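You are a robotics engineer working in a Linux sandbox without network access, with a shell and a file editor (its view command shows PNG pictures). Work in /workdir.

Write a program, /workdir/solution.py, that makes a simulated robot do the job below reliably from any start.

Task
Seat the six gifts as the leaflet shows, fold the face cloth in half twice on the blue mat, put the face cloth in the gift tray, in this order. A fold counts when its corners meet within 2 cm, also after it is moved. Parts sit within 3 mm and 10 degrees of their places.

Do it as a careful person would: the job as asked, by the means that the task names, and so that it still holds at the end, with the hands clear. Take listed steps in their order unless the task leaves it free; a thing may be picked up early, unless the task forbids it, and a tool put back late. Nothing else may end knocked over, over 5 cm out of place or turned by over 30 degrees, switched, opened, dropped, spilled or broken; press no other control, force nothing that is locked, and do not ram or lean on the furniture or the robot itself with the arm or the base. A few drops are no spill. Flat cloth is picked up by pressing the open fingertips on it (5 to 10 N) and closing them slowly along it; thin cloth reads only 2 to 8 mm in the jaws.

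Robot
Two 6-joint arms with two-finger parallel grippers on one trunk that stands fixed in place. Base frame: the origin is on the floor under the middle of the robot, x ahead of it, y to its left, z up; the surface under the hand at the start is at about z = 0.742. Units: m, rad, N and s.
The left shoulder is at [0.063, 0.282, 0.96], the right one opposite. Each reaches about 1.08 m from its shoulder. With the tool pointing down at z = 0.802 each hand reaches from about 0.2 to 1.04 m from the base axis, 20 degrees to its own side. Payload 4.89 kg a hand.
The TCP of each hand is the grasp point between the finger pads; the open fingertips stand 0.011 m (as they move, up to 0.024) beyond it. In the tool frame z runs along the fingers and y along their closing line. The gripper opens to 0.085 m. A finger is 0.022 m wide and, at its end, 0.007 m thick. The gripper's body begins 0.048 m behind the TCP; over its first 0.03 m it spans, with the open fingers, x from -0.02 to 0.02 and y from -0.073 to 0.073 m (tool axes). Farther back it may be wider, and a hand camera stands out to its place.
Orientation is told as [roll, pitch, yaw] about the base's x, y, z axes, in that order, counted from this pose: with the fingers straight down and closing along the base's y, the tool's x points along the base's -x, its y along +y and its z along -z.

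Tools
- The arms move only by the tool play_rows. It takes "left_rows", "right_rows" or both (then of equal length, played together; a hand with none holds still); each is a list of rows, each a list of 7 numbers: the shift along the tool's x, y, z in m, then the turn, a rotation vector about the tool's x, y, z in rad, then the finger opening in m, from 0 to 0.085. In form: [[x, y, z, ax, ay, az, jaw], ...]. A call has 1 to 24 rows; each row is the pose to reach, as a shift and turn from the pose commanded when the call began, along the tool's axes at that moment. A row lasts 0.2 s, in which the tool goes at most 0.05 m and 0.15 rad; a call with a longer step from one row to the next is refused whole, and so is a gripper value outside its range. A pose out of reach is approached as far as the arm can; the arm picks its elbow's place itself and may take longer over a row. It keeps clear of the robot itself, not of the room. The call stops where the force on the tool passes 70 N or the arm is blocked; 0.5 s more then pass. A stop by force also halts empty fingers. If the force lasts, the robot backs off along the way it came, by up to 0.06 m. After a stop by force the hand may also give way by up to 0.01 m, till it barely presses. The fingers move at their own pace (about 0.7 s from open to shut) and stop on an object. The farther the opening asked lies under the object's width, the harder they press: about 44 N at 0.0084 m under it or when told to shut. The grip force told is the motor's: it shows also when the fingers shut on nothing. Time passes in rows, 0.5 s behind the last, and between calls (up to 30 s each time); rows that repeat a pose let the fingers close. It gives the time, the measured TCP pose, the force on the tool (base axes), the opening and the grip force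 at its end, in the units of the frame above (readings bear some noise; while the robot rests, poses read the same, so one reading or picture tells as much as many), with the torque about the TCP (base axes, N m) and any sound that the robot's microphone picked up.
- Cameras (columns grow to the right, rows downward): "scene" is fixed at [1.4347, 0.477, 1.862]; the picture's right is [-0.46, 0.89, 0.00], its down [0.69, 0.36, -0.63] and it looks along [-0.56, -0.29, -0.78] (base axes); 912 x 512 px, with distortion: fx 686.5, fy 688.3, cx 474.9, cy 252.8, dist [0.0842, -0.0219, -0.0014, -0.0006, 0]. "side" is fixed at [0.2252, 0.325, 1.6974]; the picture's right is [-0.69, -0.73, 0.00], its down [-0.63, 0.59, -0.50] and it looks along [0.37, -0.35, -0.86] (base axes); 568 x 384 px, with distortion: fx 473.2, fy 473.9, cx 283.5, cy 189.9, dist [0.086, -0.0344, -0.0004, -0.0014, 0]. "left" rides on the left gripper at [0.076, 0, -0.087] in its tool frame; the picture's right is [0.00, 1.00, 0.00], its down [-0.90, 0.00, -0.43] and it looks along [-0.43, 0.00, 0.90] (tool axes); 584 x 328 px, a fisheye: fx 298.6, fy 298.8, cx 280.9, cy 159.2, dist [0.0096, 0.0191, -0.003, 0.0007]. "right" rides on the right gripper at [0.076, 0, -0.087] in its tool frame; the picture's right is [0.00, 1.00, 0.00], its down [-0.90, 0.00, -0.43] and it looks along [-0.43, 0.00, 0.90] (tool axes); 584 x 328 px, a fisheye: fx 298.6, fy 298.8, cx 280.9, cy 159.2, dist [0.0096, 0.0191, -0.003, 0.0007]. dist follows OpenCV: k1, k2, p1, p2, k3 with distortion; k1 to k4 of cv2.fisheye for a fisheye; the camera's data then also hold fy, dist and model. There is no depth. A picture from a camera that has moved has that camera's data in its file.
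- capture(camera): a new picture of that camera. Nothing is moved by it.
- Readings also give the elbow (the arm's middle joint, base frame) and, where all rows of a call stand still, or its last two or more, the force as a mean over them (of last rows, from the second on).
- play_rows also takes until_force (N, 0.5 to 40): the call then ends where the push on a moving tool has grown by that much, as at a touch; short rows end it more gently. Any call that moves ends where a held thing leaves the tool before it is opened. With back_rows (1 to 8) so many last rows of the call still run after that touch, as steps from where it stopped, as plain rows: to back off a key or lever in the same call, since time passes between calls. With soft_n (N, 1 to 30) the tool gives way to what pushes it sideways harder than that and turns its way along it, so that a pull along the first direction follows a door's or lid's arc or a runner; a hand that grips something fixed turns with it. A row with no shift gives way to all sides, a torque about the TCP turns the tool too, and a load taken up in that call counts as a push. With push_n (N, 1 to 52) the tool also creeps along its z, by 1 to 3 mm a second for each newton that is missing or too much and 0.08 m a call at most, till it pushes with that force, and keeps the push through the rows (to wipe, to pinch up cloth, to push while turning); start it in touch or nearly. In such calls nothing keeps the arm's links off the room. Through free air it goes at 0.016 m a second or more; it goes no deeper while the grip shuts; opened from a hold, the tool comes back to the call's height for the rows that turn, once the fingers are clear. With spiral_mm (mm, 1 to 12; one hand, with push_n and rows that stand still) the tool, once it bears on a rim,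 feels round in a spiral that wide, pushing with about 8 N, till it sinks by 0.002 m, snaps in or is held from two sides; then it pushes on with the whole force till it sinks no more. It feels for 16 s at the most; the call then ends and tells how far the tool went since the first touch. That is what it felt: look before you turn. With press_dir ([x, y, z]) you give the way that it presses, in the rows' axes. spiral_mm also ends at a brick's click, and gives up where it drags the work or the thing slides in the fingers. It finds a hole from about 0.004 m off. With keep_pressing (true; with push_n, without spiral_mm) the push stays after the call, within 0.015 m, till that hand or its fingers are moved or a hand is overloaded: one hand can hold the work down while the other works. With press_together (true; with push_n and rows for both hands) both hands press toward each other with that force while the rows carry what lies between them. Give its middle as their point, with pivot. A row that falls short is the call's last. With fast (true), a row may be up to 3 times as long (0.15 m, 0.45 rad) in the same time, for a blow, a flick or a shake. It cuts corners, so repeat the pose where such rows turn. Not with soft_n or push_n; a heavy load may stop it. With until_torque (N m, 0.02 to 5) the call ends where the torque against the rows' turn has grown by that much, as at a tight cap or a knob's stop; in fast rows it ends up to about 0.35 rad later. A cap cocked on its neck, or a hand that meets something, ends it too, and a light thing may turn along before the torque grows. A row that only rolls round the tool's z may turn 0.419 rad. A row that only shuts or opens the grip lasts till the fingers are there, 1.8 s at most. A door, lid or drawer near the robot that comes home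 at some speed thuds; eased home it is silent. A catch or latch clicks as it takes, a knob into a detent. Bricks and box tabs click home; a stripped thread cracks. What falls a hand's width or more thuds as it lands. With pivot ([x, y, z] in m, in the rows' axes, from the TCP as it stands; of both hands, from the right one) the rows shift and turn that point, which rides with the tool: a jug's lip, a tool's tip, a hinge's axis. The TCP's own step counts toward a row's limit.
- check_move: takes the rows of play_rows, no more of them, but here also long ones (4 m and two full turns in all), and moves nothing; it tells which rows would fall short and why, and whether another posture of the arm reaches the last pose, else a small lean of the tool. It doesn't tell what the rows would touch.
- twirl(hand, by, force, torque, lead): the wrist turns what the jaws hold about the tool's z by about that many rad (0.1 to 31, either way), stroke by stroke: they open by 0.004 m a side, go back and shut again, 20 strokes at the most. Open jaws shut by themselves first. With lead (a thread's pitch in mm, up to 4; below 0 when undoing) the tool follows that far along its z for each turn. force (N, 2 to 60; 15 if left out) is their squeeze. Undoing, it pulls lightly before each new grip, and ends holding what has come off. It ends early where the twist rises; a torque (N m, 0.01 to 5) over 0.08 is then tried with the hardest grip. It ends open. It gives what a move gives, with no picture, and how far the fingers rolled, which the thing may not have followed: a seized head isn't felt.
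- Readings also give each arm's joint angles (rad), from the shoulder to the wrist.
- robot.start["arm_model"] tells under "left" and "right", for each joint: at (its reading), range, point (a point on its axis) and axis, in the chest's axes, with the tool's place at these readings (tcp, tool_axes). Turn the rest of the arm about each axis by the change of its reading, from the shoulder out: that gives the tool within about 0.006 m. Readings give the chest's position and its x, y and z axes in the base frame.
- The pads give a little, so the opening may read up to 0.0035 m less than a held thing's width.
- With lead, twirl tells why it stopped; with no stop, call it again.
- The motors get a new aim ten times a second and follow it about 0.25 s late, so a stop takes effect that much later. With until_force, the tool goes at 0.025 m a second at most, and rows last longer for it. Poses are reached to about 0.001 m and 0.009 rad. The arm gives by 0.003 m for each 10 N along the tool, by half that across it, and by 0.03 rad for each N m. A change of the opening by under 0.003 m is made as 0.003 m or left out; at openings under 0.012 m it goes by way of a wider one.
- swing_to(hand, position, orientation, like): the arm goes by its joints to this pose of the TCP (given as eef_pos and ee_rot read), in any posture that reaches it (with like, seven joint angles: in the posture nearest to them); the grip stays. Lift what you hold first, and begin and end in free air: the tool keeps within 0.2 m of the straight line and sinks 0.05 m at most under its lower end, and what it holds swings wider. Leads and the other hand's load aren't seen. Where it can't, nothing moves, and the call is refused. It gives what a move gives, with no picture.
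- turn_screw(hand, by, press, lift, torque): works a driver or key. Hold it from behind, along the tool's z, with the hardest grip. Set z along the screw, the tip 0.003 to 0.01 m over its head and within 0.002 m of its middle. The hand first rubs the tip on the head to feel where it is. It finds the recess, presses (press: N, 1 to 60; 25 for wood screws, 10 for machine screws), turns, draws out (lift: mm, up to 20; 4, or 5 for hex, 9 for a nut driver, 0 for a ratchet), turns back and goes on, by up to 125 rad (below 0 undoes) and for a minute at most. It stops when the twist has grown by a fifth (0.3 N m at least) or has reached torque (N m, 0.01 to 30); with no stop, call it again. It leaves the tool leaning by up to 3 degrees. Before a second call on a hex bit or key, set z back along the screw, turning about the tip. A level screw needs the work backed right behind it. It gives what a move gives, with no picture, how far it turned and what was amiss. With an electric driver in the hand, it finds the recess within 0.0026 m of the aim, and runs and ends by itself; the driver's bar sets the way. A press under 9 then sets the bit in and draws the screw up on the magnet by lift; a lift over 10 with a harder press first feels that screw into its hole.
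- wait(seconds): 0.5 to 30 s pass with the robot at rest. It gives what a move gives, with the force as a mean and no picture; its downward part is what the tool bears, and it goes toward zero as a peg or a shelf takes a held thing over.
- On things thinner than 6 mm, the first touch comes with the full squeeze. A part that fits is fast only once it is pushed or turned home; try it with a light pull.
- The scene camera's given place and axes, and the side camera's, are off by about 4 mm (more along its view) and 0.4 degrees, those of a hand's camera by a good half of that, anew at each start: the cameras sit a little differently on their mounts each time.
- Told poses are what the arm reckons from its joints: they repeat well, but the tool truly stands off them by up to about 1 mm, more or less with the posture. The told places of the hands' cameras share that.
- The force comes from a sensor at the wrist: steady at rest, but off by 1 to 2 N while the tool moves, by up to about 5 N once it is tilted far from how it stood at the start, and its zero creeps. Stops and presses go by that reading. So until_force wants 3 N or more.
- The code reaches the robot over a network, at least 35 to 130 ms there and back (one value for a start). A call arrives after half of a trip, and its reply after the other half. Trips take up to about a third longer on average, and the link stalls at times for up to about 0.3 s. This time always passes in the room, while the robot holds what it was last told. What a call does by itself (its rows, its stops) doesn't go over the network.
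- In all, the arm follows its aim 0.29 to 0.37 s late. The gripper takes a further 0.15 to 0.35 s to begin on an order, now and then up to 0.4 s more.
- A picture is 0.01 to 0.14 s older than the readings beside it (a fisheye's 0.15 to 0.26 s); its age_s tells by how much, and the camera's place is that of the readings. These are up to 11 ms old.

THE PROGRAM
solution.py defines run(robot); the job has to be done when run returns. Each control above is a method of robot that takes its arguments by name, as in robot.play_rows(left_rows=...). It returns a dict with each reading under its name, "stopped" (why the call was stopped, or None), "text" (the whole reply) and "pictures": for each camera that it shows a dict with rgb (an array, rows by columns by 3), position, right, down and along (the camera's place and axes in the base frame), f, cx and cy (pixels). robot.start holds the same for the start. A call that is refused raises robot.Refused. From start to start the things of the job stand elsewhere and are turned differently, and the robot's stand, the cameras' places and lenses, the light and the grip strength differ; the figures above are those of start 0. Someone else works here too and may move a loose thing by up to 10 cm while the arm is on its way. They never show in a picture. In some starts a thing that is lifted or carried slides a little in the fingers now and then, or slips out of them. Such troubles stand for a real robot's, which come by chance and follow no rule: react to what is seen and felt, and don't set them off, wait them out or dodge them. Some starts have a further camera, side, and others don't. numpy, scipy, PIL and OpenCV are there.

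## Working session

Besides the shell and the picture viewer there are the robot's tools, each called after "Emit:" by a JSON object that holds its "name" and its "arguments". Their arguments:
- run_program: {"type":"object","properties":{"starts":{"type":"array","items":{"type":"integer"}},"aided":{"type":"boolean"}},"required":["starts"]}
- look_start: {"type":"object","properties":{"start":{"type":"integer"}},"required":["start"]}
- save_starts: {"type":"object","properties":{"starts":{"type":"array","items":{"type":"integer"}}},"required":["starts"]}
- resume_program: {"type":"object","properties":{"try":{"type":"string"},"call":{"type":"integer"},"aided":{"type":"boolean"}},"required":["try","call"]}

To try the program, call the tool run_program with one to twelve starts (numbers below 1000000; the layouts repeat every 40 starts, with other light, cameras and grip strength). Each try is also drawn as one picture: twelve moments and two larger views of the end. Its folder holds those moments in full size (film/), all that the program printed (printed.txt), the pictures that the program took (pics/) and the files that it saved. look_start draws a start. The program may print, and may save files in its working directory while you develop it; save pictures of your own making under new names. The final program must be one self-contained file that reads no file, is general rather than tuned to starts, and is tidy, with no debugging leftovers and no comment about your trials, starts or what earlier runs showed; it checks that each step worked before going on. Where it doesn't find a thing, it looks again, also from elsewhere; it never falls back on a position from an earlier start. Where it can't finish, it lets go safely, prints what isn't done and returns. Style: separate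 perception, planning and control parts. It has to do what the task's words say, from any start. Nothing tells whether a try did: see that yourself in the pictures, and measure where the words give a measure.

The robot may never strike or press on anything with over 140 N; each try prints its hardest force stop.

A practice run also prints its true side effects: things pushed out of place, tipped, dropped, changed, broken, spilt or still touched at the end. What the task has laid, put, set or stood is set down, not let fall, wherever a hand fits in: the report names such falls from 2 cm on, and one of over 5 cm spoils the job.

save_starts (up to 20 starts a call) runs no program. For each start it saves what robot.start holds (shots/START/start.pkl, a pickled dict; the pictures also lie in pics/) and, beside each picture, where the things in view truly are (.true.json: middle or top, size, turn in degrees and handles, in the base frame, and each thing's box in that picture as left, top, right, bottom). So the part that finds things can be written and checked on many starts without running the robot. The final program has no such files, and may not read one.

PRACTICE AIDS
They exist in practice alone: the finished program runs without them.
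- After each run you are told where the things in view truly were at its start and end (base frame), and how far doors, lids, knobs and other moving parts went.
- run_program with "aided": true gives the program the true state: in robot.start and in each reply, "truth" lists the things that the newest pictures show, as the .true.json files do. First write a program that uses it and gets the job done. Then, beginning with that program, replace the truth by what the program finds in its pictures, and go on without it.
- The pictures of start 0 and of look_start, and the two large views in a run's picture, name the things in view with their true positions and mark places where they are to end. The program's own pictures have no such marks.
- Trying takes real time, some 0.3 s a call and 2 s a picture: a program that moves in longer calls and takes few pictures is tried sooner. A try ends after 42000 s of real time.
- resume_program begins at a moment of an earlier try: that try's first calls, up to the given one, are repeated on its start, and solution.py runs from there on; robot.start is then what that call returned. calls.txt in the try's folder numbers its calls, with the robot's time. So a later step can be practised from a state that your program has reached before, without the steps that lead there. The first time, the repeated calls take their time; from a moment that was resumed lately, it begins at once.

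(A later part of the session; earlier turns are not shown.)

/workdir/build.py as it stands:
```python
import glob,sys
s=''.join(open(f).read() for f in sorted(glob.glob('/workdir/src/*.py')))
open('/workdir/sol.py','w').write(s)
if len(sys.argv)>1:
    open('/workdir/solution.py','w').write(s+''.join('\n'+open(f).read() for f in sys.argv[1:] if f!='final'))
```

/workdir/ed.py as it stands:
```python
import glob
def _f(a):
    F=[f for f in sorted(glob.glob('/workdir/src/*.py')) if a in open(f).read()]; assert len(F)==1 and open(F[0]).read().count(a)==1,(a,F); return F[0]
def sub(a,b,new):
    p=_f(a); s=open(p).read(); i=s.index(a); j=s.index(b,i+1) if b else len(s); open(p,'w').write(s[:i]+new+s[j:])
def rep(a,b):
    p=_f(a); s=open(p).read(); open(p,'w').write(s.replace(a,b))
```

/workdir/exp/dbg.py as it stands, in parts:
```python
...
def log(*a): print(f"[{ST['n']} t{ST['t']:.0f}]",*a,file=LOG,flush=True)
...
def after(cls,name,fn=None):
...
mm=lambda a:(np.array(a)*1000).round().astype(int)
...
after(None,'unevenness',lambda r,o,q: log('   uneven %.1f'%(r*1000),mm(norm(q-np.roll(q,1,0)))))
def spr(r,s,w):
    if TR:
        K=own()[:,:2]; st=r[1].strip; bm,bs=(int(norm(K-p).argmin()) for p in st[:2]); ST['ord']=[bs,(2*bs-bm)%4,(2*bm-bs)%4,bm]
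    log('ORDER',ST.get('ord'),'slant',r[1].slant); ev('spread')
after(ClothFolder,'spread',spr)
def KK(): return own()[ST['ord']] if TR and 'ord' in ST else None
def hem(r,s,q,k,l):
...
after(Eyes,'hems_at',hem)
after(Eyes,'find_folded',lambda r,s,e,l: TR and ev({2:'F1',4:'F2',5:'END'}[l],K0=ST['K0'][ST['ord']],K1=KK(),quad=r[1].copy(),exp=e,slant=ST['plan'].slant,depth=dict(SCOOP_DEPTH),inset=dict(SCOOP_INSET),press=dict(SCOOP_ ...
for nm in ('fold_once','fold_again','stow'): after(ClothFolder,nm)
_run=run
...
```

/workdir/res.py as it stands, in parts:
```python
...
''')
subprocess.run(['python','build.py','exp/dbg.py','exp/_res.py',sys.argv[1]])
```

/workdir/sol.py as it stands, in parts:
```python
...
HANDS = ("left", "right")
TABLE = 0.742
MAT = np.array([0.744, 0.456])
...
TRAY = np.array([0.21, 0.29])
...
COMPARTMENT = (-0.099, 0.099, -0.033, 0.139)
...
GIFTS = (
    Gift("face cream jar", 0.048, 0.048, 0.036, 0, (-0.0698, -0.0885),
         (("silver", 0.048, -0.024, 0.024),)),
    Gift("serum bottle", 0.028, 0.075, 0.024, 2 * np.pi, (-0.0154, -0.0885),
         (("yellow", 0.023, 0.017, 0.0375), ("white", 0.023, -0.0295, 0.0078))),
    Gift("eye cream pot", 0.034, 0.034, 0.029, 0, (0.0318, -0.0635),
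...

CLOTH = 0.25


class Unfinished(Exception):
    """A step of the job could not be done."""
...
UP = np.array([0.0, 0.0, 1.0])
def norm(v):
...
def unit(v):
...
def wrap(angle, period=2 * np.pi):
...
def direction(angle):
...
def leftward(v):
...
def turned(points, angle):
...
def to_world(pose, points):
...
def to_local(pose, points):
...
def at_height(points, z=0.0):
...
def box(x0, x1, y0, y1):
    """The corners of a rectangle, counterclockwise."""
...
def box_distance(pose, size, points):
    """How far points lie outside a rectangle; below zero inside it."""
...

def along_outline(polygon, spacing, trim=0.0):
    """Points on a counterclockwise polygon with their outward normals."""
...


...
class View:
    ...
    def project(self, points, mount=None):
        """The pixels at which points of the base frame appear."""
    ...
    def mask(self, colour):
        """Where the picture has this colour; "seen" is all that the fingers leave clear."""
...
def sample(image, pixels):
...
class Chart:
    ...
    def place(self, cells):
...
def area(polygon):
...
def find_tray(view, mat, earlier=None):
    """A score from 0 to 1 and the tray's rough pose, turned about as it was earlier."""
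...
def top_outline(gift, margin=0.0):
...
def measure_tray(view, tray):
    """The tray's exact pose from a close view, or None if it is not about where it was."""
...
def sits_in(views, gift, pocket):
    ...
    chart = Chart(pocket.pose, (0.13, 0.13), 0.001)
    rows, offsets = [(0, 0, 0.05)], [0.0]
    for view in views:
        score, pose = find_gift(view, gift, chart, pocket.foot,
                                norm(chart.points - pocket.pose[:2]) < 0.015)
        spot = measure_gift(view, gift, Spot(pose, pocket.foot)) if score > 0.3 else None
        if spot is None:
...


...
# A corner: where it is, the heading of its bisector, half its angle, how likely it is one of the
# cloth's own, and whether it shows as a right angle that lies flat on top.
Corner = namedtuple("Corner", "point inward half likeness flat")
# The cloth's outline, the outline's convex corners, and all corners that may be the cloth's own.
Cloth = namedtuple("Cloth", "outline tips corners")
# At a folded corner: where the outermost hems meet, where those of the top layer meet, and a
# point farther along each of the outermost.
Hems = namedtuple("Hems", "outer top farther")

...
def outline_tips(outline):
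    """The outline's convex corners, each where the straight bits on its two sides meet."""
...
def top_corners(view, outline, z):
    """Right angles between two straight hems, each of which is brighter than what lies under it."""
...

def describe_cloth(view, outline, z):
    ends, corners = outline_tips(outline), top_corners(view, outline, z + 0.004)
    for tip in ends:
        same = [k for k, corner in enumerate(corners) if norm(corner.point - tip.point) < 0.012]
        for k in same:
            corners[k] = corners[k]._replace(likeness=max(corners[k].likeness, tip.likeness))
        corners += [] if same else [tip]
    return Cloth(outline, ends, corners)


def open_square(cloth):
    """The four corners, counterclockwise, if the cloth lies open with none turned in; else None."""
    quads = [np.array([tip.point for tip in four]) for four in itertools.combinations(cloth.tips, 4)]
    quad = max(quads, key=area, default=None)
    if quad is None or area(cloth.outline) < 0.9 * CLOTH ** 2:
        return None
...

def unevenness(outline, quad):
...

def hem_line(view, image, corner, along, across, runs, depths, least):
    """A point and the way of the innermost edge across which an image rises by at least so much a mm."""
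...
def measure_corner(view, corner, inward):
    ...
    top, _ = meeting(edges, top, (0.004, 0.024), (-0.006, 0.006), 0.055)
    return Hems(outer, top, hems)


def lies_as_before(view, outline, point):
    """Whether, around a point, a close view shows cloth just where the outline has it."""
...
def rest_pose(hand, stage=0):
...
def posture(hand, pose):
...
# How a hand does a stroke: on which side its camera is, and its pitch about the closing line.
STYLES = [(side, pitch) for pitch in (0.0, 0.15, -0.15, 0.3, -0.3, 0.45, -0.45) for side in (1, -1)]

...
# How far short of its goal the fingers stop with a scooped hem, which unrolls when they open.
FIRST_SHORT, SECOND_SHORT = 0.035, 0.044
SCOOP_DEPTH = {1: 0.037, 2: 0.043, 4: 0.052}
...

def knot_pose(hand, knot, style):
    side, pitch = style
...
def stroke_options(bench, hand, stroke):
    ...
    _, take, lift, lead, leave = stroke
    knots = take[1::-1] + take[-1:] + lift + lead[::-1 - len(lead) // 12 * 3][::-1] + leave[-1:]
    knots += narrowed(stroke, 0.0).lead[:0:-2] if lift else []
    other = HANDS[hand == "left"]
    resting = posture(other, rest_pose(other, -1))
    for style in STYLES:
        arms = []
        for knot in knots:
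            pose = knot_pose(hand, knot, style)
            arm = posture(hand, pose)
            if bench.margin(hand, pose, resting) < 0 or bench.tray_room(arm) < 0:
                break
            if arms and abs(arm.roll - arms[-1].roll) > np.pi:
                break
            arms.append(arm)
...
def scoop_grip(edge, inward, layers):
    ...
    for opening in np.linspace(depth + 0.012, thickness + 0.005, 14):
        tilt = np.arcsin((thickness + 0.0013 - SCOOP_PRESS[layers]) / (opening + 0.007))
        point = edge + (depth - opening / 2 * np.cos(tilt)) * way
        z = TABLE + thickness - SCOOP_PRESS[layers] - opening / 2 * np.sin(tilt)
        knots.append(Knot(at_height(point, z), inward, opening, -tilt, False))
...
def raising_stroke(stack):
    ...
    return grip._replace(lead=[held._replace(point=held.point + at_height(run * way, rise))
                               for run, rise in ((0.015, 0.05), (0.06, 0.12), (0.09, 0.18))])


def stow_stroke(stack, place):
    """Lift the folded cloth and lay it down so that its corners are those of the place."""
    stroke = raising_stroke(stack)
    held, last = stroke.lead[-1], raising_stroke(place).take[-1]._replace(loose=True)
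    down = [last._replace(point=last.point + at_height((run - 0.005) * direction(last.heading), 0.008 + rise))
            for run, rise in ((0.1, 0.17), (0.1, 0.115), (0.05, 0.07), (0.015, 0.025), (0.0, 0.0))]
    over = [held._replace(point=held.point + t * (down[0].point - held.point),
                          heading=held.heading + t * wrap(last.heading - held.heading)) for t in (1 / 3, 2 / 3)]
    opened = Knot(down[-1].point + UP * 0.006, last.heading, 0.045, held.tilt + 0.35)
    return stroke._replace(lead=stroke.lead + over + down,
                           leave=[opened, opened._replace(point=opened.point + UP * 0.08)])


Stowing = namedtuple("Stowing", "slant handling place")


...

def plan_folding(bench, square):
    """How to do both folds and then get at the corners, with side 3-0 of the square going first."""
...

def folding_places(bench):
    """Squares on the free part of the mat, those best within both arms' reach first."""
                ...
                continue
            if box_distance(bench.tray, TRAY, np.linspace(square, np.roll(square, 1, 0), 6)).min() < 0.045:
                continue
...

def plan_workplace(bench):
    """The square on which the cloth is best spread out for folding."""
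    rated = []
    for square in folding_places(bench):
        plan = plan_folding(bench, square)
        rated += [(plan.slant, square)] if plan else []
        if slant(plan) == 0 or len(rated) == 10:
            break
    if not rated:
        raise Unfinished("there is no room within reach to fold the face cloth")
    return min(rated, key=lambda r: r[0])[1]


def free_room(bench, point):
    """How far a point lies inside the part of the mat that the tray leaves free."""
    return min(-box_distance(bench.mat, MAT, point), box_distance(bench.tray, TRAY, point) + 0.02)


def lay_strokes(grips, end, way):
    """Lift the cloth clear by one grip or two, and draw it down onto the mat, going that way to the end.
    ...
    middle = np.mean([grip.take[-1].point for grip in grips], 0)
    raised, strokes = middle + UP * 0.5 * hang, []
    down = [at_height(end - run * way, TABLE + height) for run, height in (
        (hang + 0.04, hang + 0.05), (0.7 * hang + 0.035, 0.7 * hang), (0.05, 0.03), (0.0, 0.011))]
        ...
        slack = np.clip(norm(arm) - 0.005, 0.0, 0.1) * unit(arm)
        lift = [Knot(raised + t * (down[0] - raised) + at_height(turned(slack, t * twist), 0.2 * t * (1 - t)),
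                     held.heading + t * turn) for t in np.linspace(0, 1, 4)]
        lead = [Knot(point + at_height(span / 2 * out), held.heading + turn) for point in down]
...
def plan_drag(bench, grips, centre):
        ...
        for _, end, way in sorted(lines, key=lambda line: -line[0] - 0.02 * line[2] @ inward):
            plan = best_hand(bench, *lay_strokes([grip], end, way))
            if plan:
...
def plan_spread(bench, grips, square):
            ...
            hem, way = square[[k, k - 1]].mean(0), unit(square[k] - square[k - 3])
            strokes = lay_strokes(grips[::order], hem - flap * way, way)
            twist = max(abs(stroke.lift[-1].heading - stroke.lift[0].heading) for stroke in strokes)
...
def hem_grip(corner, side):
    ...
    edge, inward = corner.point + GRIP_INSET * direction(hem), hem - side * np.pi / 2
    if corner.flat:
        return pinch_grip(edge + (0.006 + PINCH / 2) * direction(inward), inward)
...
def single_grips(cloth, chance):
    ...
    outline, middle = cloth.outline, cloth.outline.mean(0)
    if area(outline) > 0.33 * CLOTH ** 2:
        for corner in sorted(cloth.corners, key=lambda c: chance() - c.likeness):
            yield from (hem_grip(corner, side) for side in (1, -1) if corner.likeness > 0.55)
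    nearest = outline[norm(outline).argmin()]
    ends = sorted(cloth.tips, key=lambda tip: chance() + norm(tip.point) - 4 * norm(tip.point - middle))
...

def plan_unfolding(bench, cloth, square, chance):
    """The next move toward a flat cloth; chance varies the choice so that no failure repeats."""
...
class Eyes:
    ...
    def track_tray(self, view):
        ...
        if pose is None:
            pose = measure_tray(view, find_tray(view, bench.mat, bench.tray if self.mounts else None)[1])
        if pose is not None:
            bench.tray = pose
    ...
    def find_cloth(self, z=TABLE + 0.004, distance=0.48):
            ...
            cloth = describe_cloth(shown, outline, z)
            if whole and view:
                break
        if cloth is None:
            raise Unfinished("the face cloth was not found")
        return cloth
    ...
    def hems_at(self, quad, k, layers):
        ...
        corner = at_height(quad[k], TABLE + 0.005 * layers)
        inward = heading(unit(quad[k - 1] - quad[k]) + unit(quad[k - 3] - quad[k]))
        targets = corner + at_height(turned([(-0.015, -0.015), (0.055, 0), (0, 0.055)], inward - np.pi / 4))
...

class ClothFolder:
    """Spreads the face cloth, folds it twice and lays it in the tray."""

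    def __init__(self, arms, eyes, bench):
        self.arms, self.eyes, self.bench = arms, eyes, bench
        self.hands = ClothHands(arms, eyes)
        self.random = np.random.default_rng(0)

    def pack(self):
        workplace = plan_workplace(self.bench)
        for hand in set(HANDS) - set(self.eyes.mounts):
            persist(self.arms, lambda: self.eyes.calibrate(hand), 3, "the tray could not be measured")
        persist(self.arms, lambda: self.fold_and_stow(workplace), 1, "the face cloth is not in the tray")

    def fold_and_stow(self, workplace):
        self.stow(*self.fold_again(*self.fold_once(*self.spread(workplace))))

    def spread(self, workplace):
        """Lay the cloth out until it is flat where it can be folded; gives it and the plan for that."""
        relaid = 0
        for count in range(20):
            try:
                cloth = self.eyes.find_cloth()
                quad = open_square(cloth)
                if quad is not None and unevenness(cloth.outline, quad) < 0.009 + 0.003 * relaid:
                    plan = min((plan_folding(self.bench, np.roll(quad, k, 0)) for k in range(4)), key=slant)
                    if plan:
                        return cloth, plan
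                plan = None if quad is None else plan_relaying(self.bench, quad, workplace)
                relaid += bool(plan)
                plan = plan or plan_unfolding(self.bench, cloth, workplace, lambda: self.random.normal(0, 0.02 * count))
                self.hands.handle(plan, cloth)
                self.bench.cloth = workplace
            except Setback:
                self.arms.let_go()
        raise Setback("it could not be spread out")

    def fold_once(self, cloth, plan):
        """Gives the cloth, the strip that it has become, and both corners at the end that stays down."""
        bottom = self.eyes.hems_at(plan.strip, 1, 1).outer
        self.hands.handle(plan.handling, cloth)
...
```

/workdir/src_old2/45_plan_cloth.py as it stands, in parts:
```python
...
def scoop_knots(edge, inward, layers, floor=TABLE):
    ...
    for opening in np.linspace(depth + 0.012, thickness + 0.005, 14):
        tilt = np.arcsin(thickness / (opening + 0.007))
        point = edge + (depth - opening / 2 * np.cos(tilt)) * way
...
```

```bash
cd /workdir && rm -rf src_old1 && cp -r src src_old3 && python - <<'E'
from ed import *
rep("""            pose = measure_tray(view, find_tray(view, bench.mat, bench.tray if self.mounts else None)[1])
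""","""            score, rough = find_tray(view, bench.mat, bench.tray if self.mounts else None)
            pose = measure_tray(view, rough) if score > 0.25 else None
""")
rep("""            if whole and view:
                break
""","""            if whole and view:
                self.track_tray(view)
                break
""")
sub("def describe_cloth","def open_square",'''def describe_cloth(view, outline, z):
    """The cloth's corners can be told only once it lies at least a third open."""
    ends, share = outline_tips(outline), area(outline) / CLOTH ** 2
    if share < 0.33:
        return Cloth(outline, ends, [])
    corners = top_corners(view, outline, z + 0.004)
    for tip in ends:
        same = [k for k, corner in enumerate(corners) if norm(corner.point - tip.point) < 0.012]
        for k in same:
            corners[k] = corners[k]._replace(likeness=max(corners[k].likeness, tip.likeness), upper=share < 0.7)
        corners += [] if same else [tip]
    return Cloth(outline, ends, corners)


''')
rep("""# cloth's own, and whether it shows as a right angle that lies flat on top.
Corner = namedtuple("Corner", "point inward half likeness flat")""","""# cloth's own, and whether it is a right angle that may lie on other layers.
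Corner = namedtuple("Corner", "point inward half likeness upper")""")
rep("if corner.flat:","if corner.upper:")
rep("""# At a folded corner: where the outermost hems meet, where those of the top layer meet, and a
# point farther along each of the outermost.
Hems = namedtuple("Hems", "outer top farther")""","""# At a folded corner: where the outermost hems meet, and where those of the top layer meet.
Hems = namedtuple("Hems", "outer top")""")
rep("return Hems(outer, top, hems)","return Hems(outer, top)")
rep("""    if area(outline) > 0.33 * CLOTH ** 2:
        for corner in sorted(cloth.corners, key=lambda c: chance() - c.likeness):
            yield from (hem_grip(corner, side) for side in (1, -1) if corner.likeness > 0.55)
""","""    for corner in sorted(cloth.corners, key=lambda c: chance() - c.likeness):
        yield from (hem_grip(corner, side) for side in (1, -1) if corner.likeness > 0.55)
""")
sub("def plan_unfolding",None,'''def plan_unfolding(bench, cloth, square, last, chance):
    """The next move toward a flat cloth: not by the same two corners as the last, and varied by chance."""
    laid = [np.mean([knot.point[:2] for knot in stroke.leave], 0) for stroke in last.strokes.values()] if last else []
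    hems = []
    for pair in itertools.combinations(cloth.corners, 2):
        score, grips = hem_between(*pair, cloth.outline)
        again = len(laid) == 2 and all(norm(laid - corner.point).min() < 0.06 for corner in pair)
        hems.append((score * (0.3 if again and area(cloth.outline) < 0.75 * CLOTH ** 2 else 1 + chance()), grips))
    hems.sort(key=lambda hem: -hem[0])
    plans = ((-3 * score, plan_spread(bench, grips, square)) for score, grips in hems[:8] if score > 0.15)
    return (cheapest(itertools.islice((pair for pair in plans if pair[1]), 3))
            or plan_drag(bench, single_grips(cloth, chance), square.mean(0)))


''')
rep("""    other = HANDS[hand == "left"]
    resting = posture(other, rest_pose(other, -1))
    for style in STYLES:
        arms = []
        for knot in knots:
            pose = knot_pose(hand, knot, style)
            arm = posture(hand, pose)
            if bench.margin(hand, pose, resting) < 0 or bench.tray_room(arm) < 0:
""","""    other = HANDS[hand == "left"]
    resting = posture(other, rest_pose(other, -1))
    for style in STYLES:
        arms = []
        for knot in knots:
            pose = knot_pose(hand, knot, style)
            arm = posture(hand, pose)
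            # Fingers that are about to shut must not have the tray's wall between them.
            room = max(0.0, knot.opening / 2 - 0.008) if knot is take[1] else 0.0
            if bench.margin(hand, pose, resting) < 0 or bench.tray_room(arm) < room:
""")
sub("FIRST_SHORT, SECOND_SHORT = 0.035","def knot_pose",'''FIRST_SHORT, SECOND_SHORT = 0.035, 0.041
# By the number of layers: how far inside its hem a scoop holds the cloth down, how far from the
# corner it does so, and at which height the shut fingertips move the top layer alone.
SCOOP_DEPTH = {1: 0.037, 2: 0.043, 4: 0.05}
SCOOP_INSET = {1: 0.019, 2: 0.058, 4: 0.03}
NUDGE_HEIGHT = {2: 0.0075, 4: 0.017, 5: 0.021}


''')
rep("np.arcsin((thickness + 0.0013 - SCOOP_PRESS[layers]) / (opening + 0.007))","np.arcsin(thickness / (opening + 0.007))")
rep("z = TABLE + thickness - SCOOP_PRESS[layers] - opening","z = TABLE + thickness - 0.0013 - opening")
sub("def stow_stroke","Stowing = ",'''def stow_stroke(stack, place):
    """Lift the folded cloth and lay it on a place; its hems are let go while they have room to unroll."""
    stroke = raising_stroke(stack)
    aim = place + 0.01 * unit(place[1] - place[0]) + 0.006 * unit(place[3] - place[0])
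    held, last = stroke.lead[-1], raising_stroke(aim).take[-1]._replace(loose=True)
    down = [last._replace(point=last.point + at_height(run * direction(last.heading), 0.034 + rise))
            for run, rise in ((0.1, 0.15), (0.1, 0.115), (0.05, 0.07), (0.015, 0.025), (0.0, 0.0))]
    over = [held._replace(point=held.point + t * (down[0].point - held.point),
                          heading=held.heading + t * wrap(last.heading - held.heading)) for t in (1 / 3, 2 / 3)]
    opened = Knot(down[-1].point + UP * 0.006, last.heading, 0.075, held.tilt + 0.35)
    return stroke._replace(lead=stroke.lead + over + down,
                           leave=[opened, opened._replace(point=opened.point + UP * 0.08)])


''')
rep("((0.015, 0.05), (0.06, 0.12), (0.09, 0.18))","((0.015, 0.05), (0.06, 0.12), (0.09, 0.2))")
rep("0.3, -0.3, 0.45, -0.45)","0.3, -0.3, 0.45, -0.45, 0.6, -0.6)")
rep("box_distance(bench.tray, TRAY, point) + 0.02)","box_distance(bench.tray, TRAY, point) - 0.01)")
rep("""def lay_strokes(grips, end, way):""","""def lay_strokes(bench, grips, end, way):""")
rep("""    raised, strokes = middle + UP * 0.5 * hang, []
""","""    rise = np.interp(box_distance(bench.tray, TRAY, middle), (0.05, 0.2), (hang + 0.05, 0.5 * hang))
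    raised, strokes = middle + UP * rise, []
""")
rep("at_height(turned(slack, t * twist), 0.2 * t * (1 - t)),\n                     held.heading + t * turn) for t in np.linspace(0, 1, 4)]","at_height(turned(slack, t * twist))\n                     + UP * t * (1 - t) * (down[0] - raised), held.heading + t * turn) for t in np.linspace(0, 1, 4)]")
rep("*lay_strokes([grip], end, way)","*lay_strokes(bench, [grip], end, way)")
rep("strokes = lay_strokes(grips[::order]","strokes = lay_strokes(bench, grips[::order]")
sub("class ClothFolder",None,'''class ClothFolder:
    """Spreads the face cloth, folds it twice and lays it in the tray; it starts over if corners miss."""

    def __init__(self, arms, eyes, bench):
        self.arms, self.eyes, self.bench = arms, eyes, bench
        self.hands = ClothHands(arms, eyes)
        self.random = np.random.default_rng(0)
        self.top_corners = []

    def pack(self):
        for hand in set(HANDS) - set(self.eyes.mounts):
            persist(self.arms, lambda: self.eyes.calibrate(hand), 3, "the tray could not be measured")
        persist(self.arms, self.fold_and_stow, 6, "the face cloth does not lie folded in the tray")

    def fold_and_stow(self):
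        self.stow(*self.fold_again(*self.fold_once(*self.spread(plan_workplace(self.bench)))))

    def spread(self, workplace):
        """Lay the cloth out until it is flat where it can be folded; gives it and the plan for that."""
        relaid, last = 0, None
        for count in range(20):
            try:
                cloth = self.eyes.find_cloth()
                cloth, self.top_corners = cloth._replace(corners=self.top_corners or cloth.corners), []
                quad = open_square(cloth)
                if quad is not None and unevenness(cloth.outline, quad) < 0.009 + 0.003 * relaid:
                    plan = min((plan_folding(self.bench, np.roll(quad, k, 0)) for k in range(4)), key=slant)
                    if plan:
                        return cloth, plan
                plan = None if quad is None else plan_relaying(self.bench, quad, workplace)
                relaid += bool(plan)
                plan = plan or plan_unfolding(self.bench, cloth, workplace, last,
                                              lambda: self.random.normal(0, 0.02 * count))
                self.hands.handle(plan, cloth)
                self.bench.cloth, last = workplace, plan
            except Setback:
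                self.arms.let_go()
        raise Setback("it could not be spread out")

    def align(self, cloth, quad, k, layers, goal):
        """Nudge the top layer's corner to a goal; gives the hems there."""
        hems = self.eyes.hems_at(quad, k, layers)
        for _ in range(3):
            miss = goal(hems) - hems.top
            plan = 0.007 < norm(miss) < 0.035 and plan_nudge(
                self.bench, hems.top + 0.038 * direction(bisector(quad, k)), 1.3 * miss, layers)
            if not plan:
                break
            self.hands.handle(plan, cloth, 0.004)
            hems = self.eyes.hems_at(quad, k, layers)
        return hems

    def expect_meeting(self, quad, *piles):
        """Each pile holds the corners that are to meet at a corner of the quad, with the top one first."""
        gap = max(norm(a - b) for pile in piles for a, b in itertools.combinations(pile, 2))
        if gap > CORNER_GAP:
            self.top_corners = [Corner(pile[0], bisector(quad, k), np.pi / 4, 1.0, True)
                                for k, pile in enumerate(piles)]
            raise Setback(f"its corners lie {1000 * gap:.0f} mm apart")

    def fold_once(self, cloth, plan):
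        """Gives the cloth, the strip that it has become, and both corners at the end that stays down."""
        bottoms = [self.eyes.hems_at(plan.strip, k, 1).outer for k in (0, 1)]
        self.hands.handle(plan.handling, cloth)
        cloth, strip = self.eyes.find_folded(plan.strip, 2)
        lead = LAYER_LEAD * unit(strip[1] - strip[0])
        piles = np.array([[self.align(cloth, strip, k, 2, lambda _: bottom + lead).top, bottom]
                          for k, bottom in enumerate(bottoms)])
        self.expect_meeting(strip, *piles)
        strip[:2] = piles.mean(1) - lead / 2
        return cloth, strip, piles[1]

    def fold_again(self, cloth, strip, lower):
        """Gives the cloth and the stack that it has become."""
        self.hands.handle(best_hand(self.bench, second_fold_stroke(strip)), cloth)
        cloth, stack = self.eyes.find_folded(stack_of(strip), 4)
        hems = self.align(cloth, stack, 0, 4, lambda _: (lower[0] + 2 * lower[1]) / 3)
        self.expect_meeting(stack, [hems.top, hems.outer, *lower])
        return cloth, stack + hems.outer - stack[0]

    def stow(self, cloth, stack):
        persist(self.arms, lambda: self.eyes.view_insert(HANDS, 0.0, 0.25), 3, "the tray could not be measured")
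        plan = plan_stowing(self.bench, stack)
        self.hands.handle(plan and plan.handling, cloth, 0.012)
        self.bench.cloth = plan.place
        cloth, stack = self.eyes.find_folded(plan.place, 5)
        back = 0.009 * unit(stack[3] - stack[0])
        hems = self.align(cloth, stack, 0, 5, lambda hems: hems.top if norm(hems.outer - hems.top) < 0.016
                          else hems.outer + back)
        self.expect_meeting(stack, [hems.top, hems.outer])
        return cloth, stack, hems


''')
rep("inward = heading(unit(quad[k - 1] - quad[k]) + unit(quad[k - 3] - quad[k]))","inward = bisector(quad, k)")
rep("def along_outline(",'''def bisector(quad, k):
    """The heading that halves a corner of a quadrilateral."""
    return heading(unit(quad[k - 1] - quad[k]) + unit(quad[k - 3] - quad[k]))


def along_outline(''')
rep("CLOTH = 0.25\n","CLOTH = 0.25\nCORNER_GAP = 0.02\n")
E
python build.py; sed -i "s/; cv2.circle(im,tuple(U(sq\[2 if p.toward>0 else 1\])),4,(0,150,0),-1); l='%.2f'%p.sl[a-z]*/; cv2.circle(im,tuple(U(p.strip[1])),4,(0,150,0),-1); l='%.2f %.2f'%(p.slant,slant(plan_stowing(b,stack_of(p.strip))))/" t/wp.py; grep -n "l='" t/wp.py | cut -c1-400; nproc; time python t/wp.py
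```

```text
10:        sq=plan_workplace(b); p=plan_folding(b,sq); cv2.polylines(im,[U(sq)],1,(0,0,255)); cv2.polylines(im,[U(sq[[0,3]])],1,(0,0,255),3); cv2.circle(im,tuple(U(p.strip[1])),4,(0,150,0),-1); l='%.2f %.2f'%(p.slant,slant(plan_stowing(b,stack_of(p.strip))))
11:    except Unfinished: l='NONE'
2multiprocessing.pool.RemoteTraceback: 
"""
Traceback (most recent call last):
  File "/workdir/t/wp.py", line 10, in one
    sq=plan_workplace(b); p=plan_folding(b,sq); cv2.polylines(im,[U(sq)],1,(0,0,255)); cv2.polylines(im,[U(sq[[0,3]])],1,(0,0,255),3); cv2.circle(im,tuple(U(p.strip[1])),4,(0,150,0),-1); l='%.2f %.2f'%(p.slant,slant(plan_stowing(b,stack_of(p.strip))))
  File "/workdir/sol.py", line 1258, in plan_workplace
    plan = plan_folding(bench, square)
  File "/workdir/sol.py", line 1227, in plan_folding
    later = slant(best_hand(bench, second_fold_stroke(strip)))
                                   ~~~~~~~~~~~~~~~~~~^^^^^^^
  File "/workdir/sol.py", line 1168, in second_fold_stroke
    return grip._replace(lead=lead, leave=brush_knots(lead[-1], way, *SECOND_BRUSH))
                                                                      ^^^^^^^^^^^^
NameError: name 'SECOND_BRUSH' is not defined
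"""

The above exception was the direct cause of the following exception:

Traceback (most recent call last):
  File "/workdir/t/wp.py", line 13, in <module>
    if __name__=='__main__': montage(Pool(2).map(one,range(40)),8,'/workdir/v/m0.png',['']*40)
                                     ~~~~~~~~~~~^^^^^^^^^^^^^^^
NameError: name 'SECOND_BRUSH' is not defined

real	0m1.484s
user	0m2.378s
sys	0m0.064s
```

View /workdir/v/m0.png

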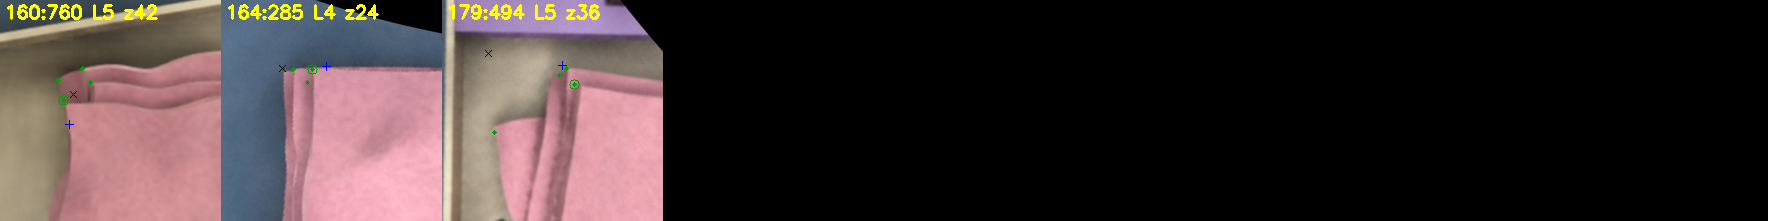

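```bash
cd /workdir && python - <<'E'
from ed import *
rep("brush_knots(lead[-1], way, *SECOND_BRUSH)","brush_knots(lead[-1], way, 0.04, 0.07, 0.004)")
sub("def hem_line","def lies_as_before",'''def hem_lines(view, image, corner, along, across, runs, depths, least):
    """From outside in, a point and the way of each edge across which an image changes by so much a mm."""
    slopes, steps = np.linspace(-0.35, 0.35, 15), np.arange(*depths, 0.0004)
    ways = along + slopes[:, None] * across
    middles = corner[:2] + np.mean(runs) * along + steps[:, None] * across
    points = middles + (np.linspace(-0.5, 0.5, 30)[:, None, None] * np.ptp(runs) * ways)[:, :, None]
    values = sample(image, view.project(at_height(points, corner[2])).reshape(-1, len(steps), 2))
    rise = ndimage.gaussian_filter1d(values.reshape(points.shape[:-1]), 1.3, order=1) / 0.4
    rise = np.abs(np.median(rise, 0))
    peaks, _ = find_peaks(rise.max(0), prominence=min(least, 0.6 * rise.max()))
    return [(middles[peak], unit(ways[rise[:, peak].argmax()])) for peak in peaks]


def measure_corner(view, corner, inward):
    """The hems at a corner of the folded cloth, from a view straight above it; or None."""
    sides = direction(inward + np.array([-1, 1]) * np.pi / 4)

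    def meeting(image, which, near, *window):
        lines = [hem_lines(view, image, at_height(near, corner[2]), *ways, *window) for ways in (sides, sides[::-1])]
        if not all(lines):
            return near, None
        (a, a_way), (b, b_way) = (found[which] for found in lines)
        return a + a_way * (leftward(b_way) @ (b - a)) / (leftward(b_way) @ a_way), np.array([a, b])

    pink, shade = cv2.GaussianBlur(view.mask("pink"), (0, 0), 1.0), view.shade()
    rough, hems = meeting(pink, 0, corner, (0.03, 0.06), (-0.025, 0.025), np.inf)
    if hems is None or sample(view.clear, view.project(at_height(hems, corner[2]))[None]).min() < 1:
        return None
    outer, _ = meeting(pink, 0, rough, (0.005, 0.027), (-0.01, 0.01), np.inf)
    edges = shade + 0.3 * pink
    top, _ = meeting(edges, -1, outer, (0.03, 0.055), (-0.01, 0.04), 0.055)
    top, _ = meeting(edges, -1, top, (0.004, 0.024), (-0.01, 0.01), 0.055)
    return Hems(outer, top)


''')
E
python build.py;  python t/mc.py 038,037 4.5; time python t/wp.py
```

```text
1 [0, 0, 1, 1, 1, 1, 1, 1, 1, 1, 1, 1, 2, 61]
2 [0, 0, 1, 1, 1, 1, 1, 1, 1, 1, 1, 1, 1, 1, 1, 1, 2, 2, 2, 2, 2, 2, 2, 2, 3, 3, 3, 5]
4 [1, 1, 1, 1, 1, 1, 1, 1, 1, 1, 1, 1, 1, 1, 1, 1, 1, 1, 1, 1, 1, 1, 1, 1, 1, 2, 2, 2, 2, 2, 2, 2, 2, 2, 2, 2, 2, 2, 2, 2, 3, 3, 3, 3, 4, 4, 5]
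5 [1, 1, 1, 1, 2, 2, 2, 2, 2, 9, 15]
real	2m35.476s
user	4m52.150s
sys	0m0.163s
```

View /workdir/v/m0.png

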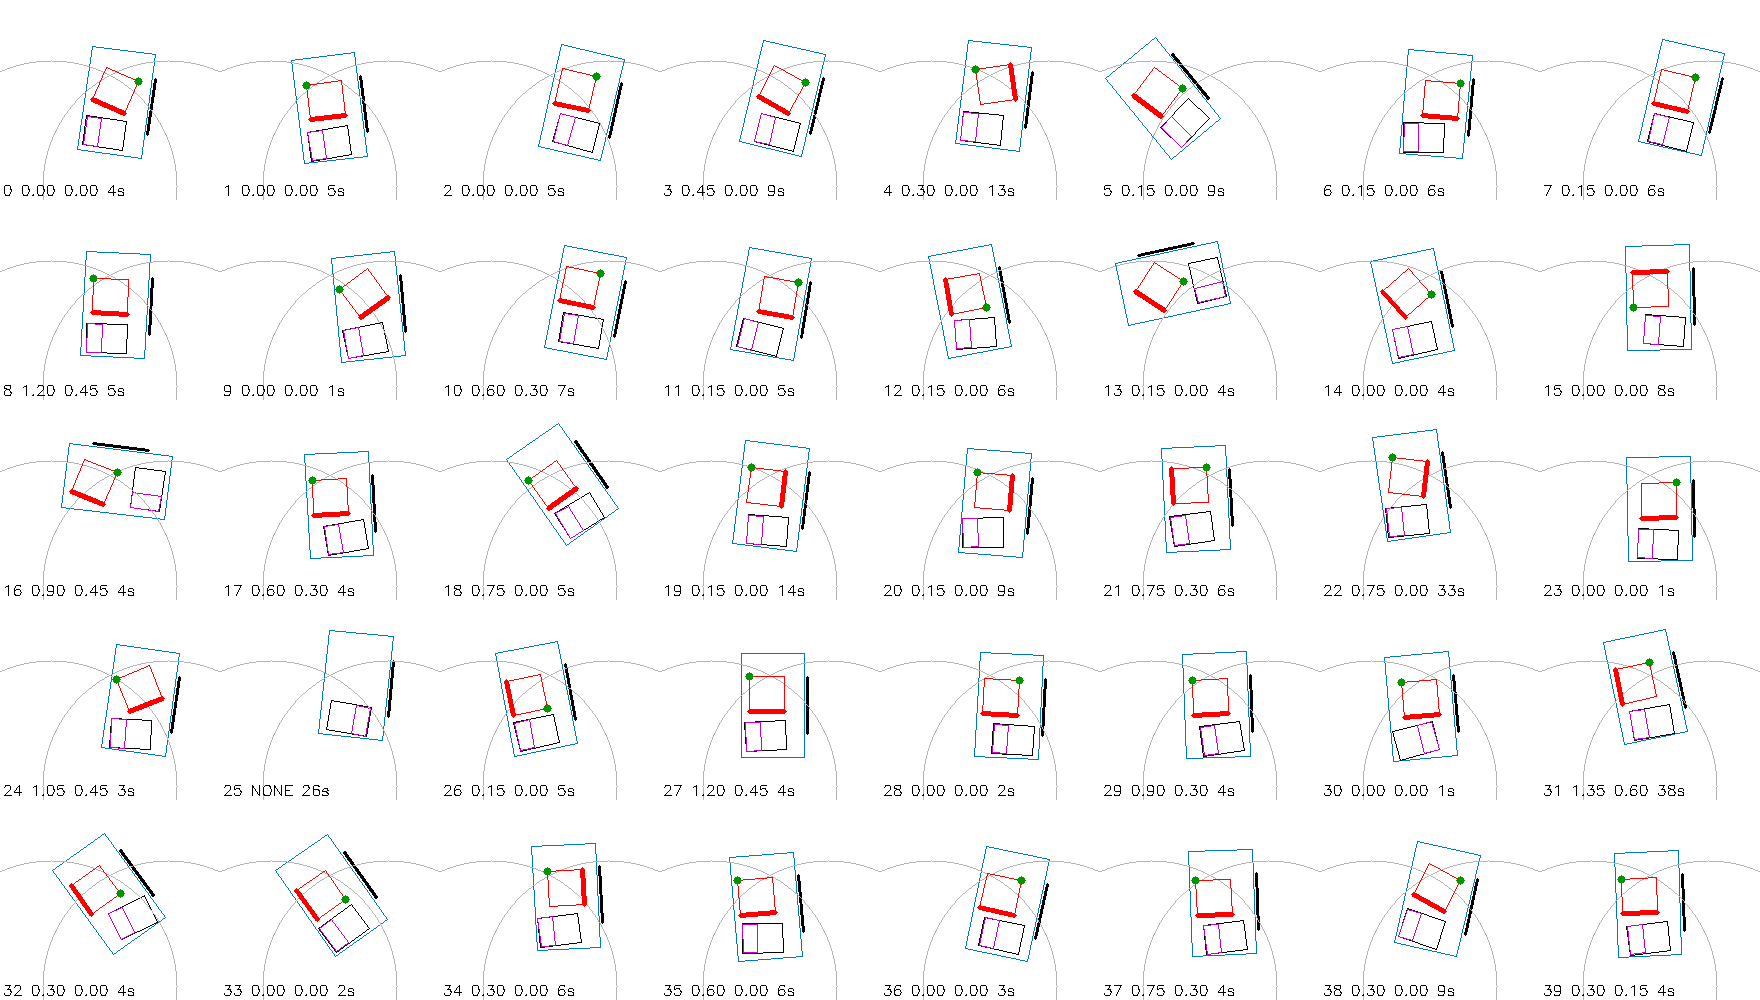

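```bash
cd /workdir && python - <<'E'
from ed import *
rep("""            # Fingers that are about to shut must not have the tray's wall between them.
            room = max(0.0, knot.opening / 2 - 0.008) if knot is take[1] else 0.0
            if bench.margin(hand, pose, resting) < 0 or bench.tray_room(arm) < room:
""","""            if bench.margin(hand, pose, resting) < 0 or bench.tray_room(arm) < 0.001:
""")
rep("""    knots = take[1::-1] + take[-1:] + lift""","""    closing = [take[1]._replace(opening=take[1].opening / 3), take[-1]]
    knots = take[1::-1] + closing + lift""")
sub("def plan_folding","def folding_places",'''def plan_folding(bench, square, bound=np.inf):
    """How to do both folds and lift the result, with side 3-0 of the square going first; or None."""
    if box_distance(bench.mat, MAT, strip_of(square, 1)).max() > -0.01:
        return None
    plans = []
    for toward in (1, -1):
        strip = strip_of(square, toward)
        later = 2 * slant(best_hand(bench, raising_stroke(stack_of(strip))))
        if later < bound:
            later += 2 * slant(best_hand(bench, second_fold_stroke(strip)))
        if later < bound:
            first = min((plan_handling(bench, first_fold_strokes(square, hands, toward))
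                         for hands in (HANDS, HANDS[::-1])), key=slant)
            plans += [Folding(first.slant + later, first, strip)] if first else []
    return min(plans, key=slant, default=None)


''')
sub("def plan_workplace","def free_room",'''def plan_workplace(bench):
    """The square on which the cloth is best spread out for folding, and the slant of that work."""
    best, least = None, np.inf
    for count, square in enumerate(folding_places(bench)):
        if least < 0.003 * count:
            break
        plan = plan_folding(bench, square, least - 0.01)
        if slant(plan) < least - 0.01:
            best, least = square, plan.slant
    if best is None:
        raise Unfinished("there is no room within reach to fold the face cloth")
    return best, least


''')
rep("6)).min() < 0.045:","6)).min() < 0.04:")
rep("self.spread(plan_workplace(self.bench))","self.spread(*plan_workplace(self.bench))")
rep("def spread(self, workplace):","def spread(self, workplace, least):")
rep("""                    if plan:
                        return cloth, plan""","""                    if slant(plan) < least + 0.35 + 0.5 * relaid:
                        return cloth, plan""")
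rep("relaid += bool(plan)","relaid += quad is not None")
E
python build.py; sed -i 's/sq=plan_workplace(b);/sq=plan_workplace(b)[0];/' t/wp.py; time python t/wp.py
```

```text
real	1m21.723s
user	2m37.983s
sys	0m0.158s
```

View /workdir/v/m0.png

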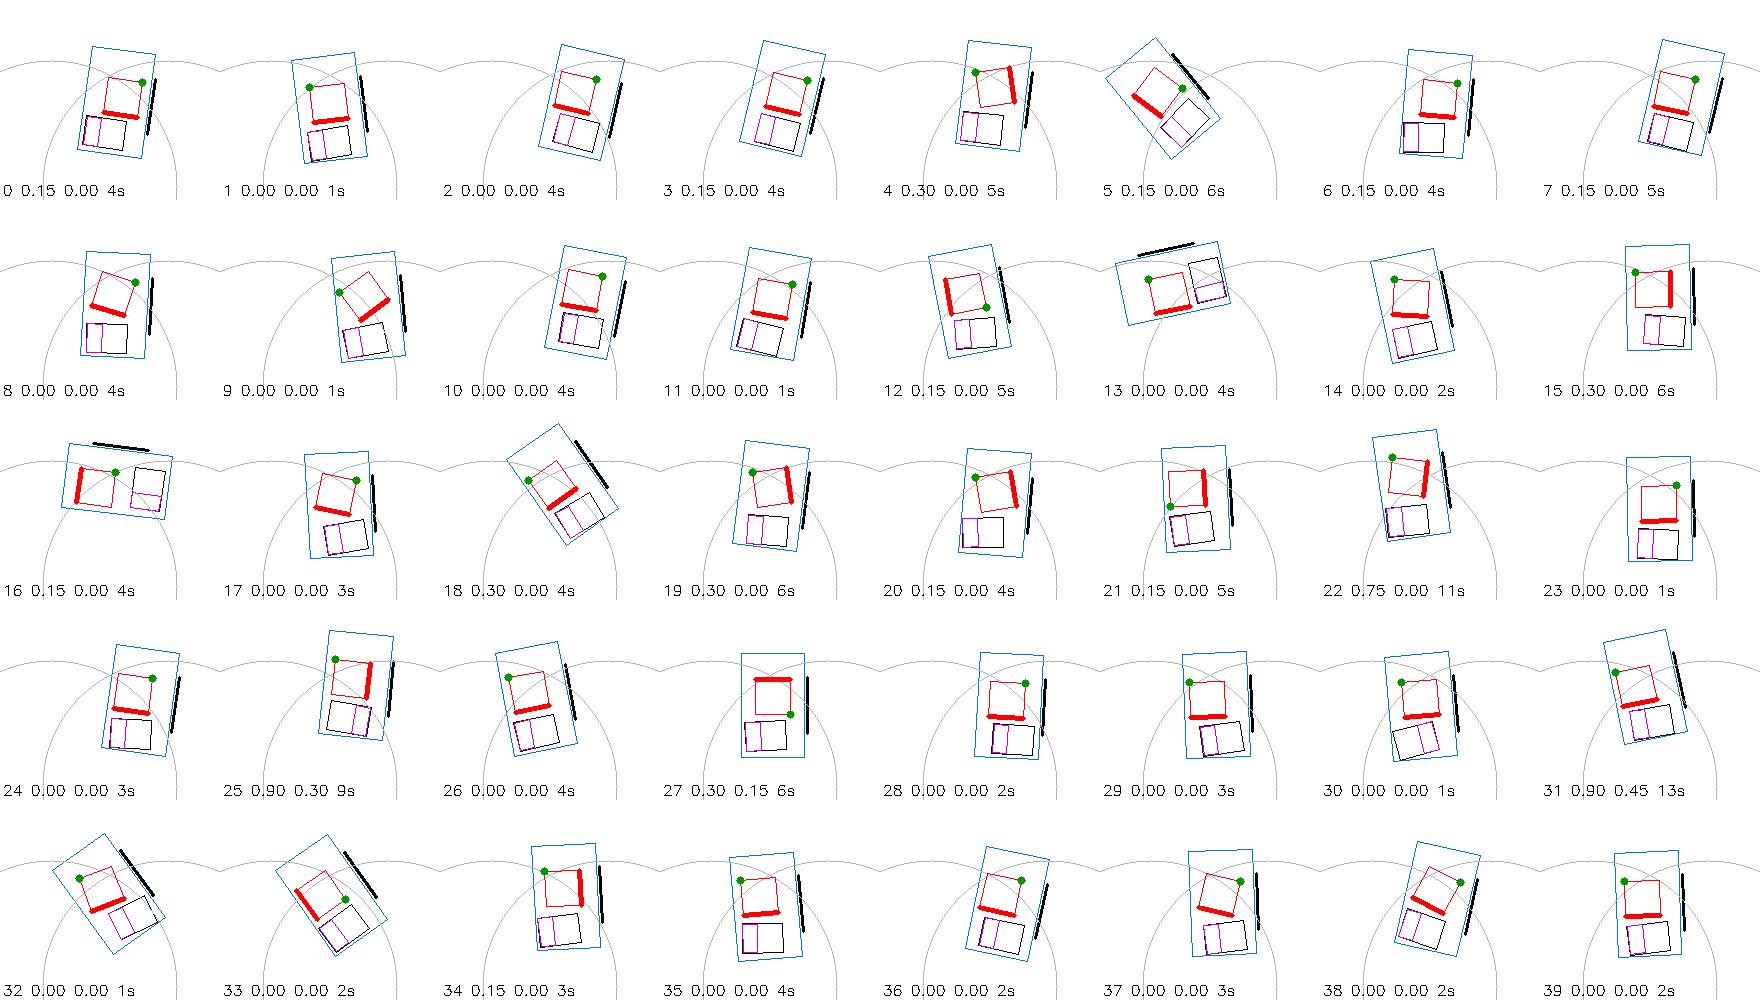

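```bash
cd /workdir && python - <<'E'
from ed import *
rep("""    rows, offsets = [(0, 0, 0.05)], [0.0]
    for view in views:
""","""    rows, offsets = [(0, 0, 0.05)], [0.0]
    rim = at_height(to_world(pocket.pose, along_outline(top_outline(gift), 0.005)[0]), pocket.foot + gift.height)
    shown = [sample(view.clear, view.project(rim)[None]).mean() for view in views]
    for view in itertools.compress(views, np.array(shown) > min(0.9, max(shown, default=1) - 0.01)):
""")
s=open('exp/dbg.py').read()
s=s.replace("def spr(r,s,w):","def spr(r,s,w,l):").replace(",press=dict(SCOOP_PRESS)","").replace("'slant',r[1].slant)","'slant',round(r[1].slant,2),round(l,2))")
s=s.replace("for nm in ('fold_once'","after(None,'plan_nudge',lambda r,b,p,sh,l: log('   nudge',mm(sh),slant(r)))\nfor nm in ('fold_once'")
open('exp/dbg.py','w').write(s)
E
cat > exp/c2.py <<'E'
T0=time.time(); MINUTES=55
_fs=ClothFolder.fold_and_stow
def fs(s):
    _fs(s); log('DONE',TR['face cloth'][0]['lies_open'],TR['face cloth'][0]['top_z'],'in tray',mm(to_local(s.bench.tray,TR['face cloth'][0]['corners'])-box(*COMPARTMENT).mean(0)).tolist(),'min',round((time.time()-T0)/60))
    if time.time()-T0<(MINUTES-20)*60:
        st=np.array(s.bench.cloth); K=KK()[3,:2]; s.top_corners=[Corner(K,heading(st.mean(0)-K),np.pi/4,1.,True)]; raise Setback('again')
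ClothFolder.fold_and_stow=fs
_fc=Eyes.find_cloth
def fc2(s,*a):
    if not a and time.time()-T0>MINUTES*60: raise Unfinished('time')
    return _fc(s,*a)
Eyes.find_cloth=fc2
_sa=GiftPacker.seat_all
def sa(s):
    try: _sa(s)
    except Unfinished as e:
        log('GIFTS FAILED',e)
        for g in GIFTS:
            with suppress(Unfinished): g in s.bench.seated or persist(s.arms,lambda:s.seat(g),1,'')
        s.bench.seated=set(GIFTS)
GiftPacker.seat_all=sa
E
python build.py exp/dbg.py exp/c2.py && python -m pyflakes sol.py 2>/dev/null | head
```

```text
(no output)
```

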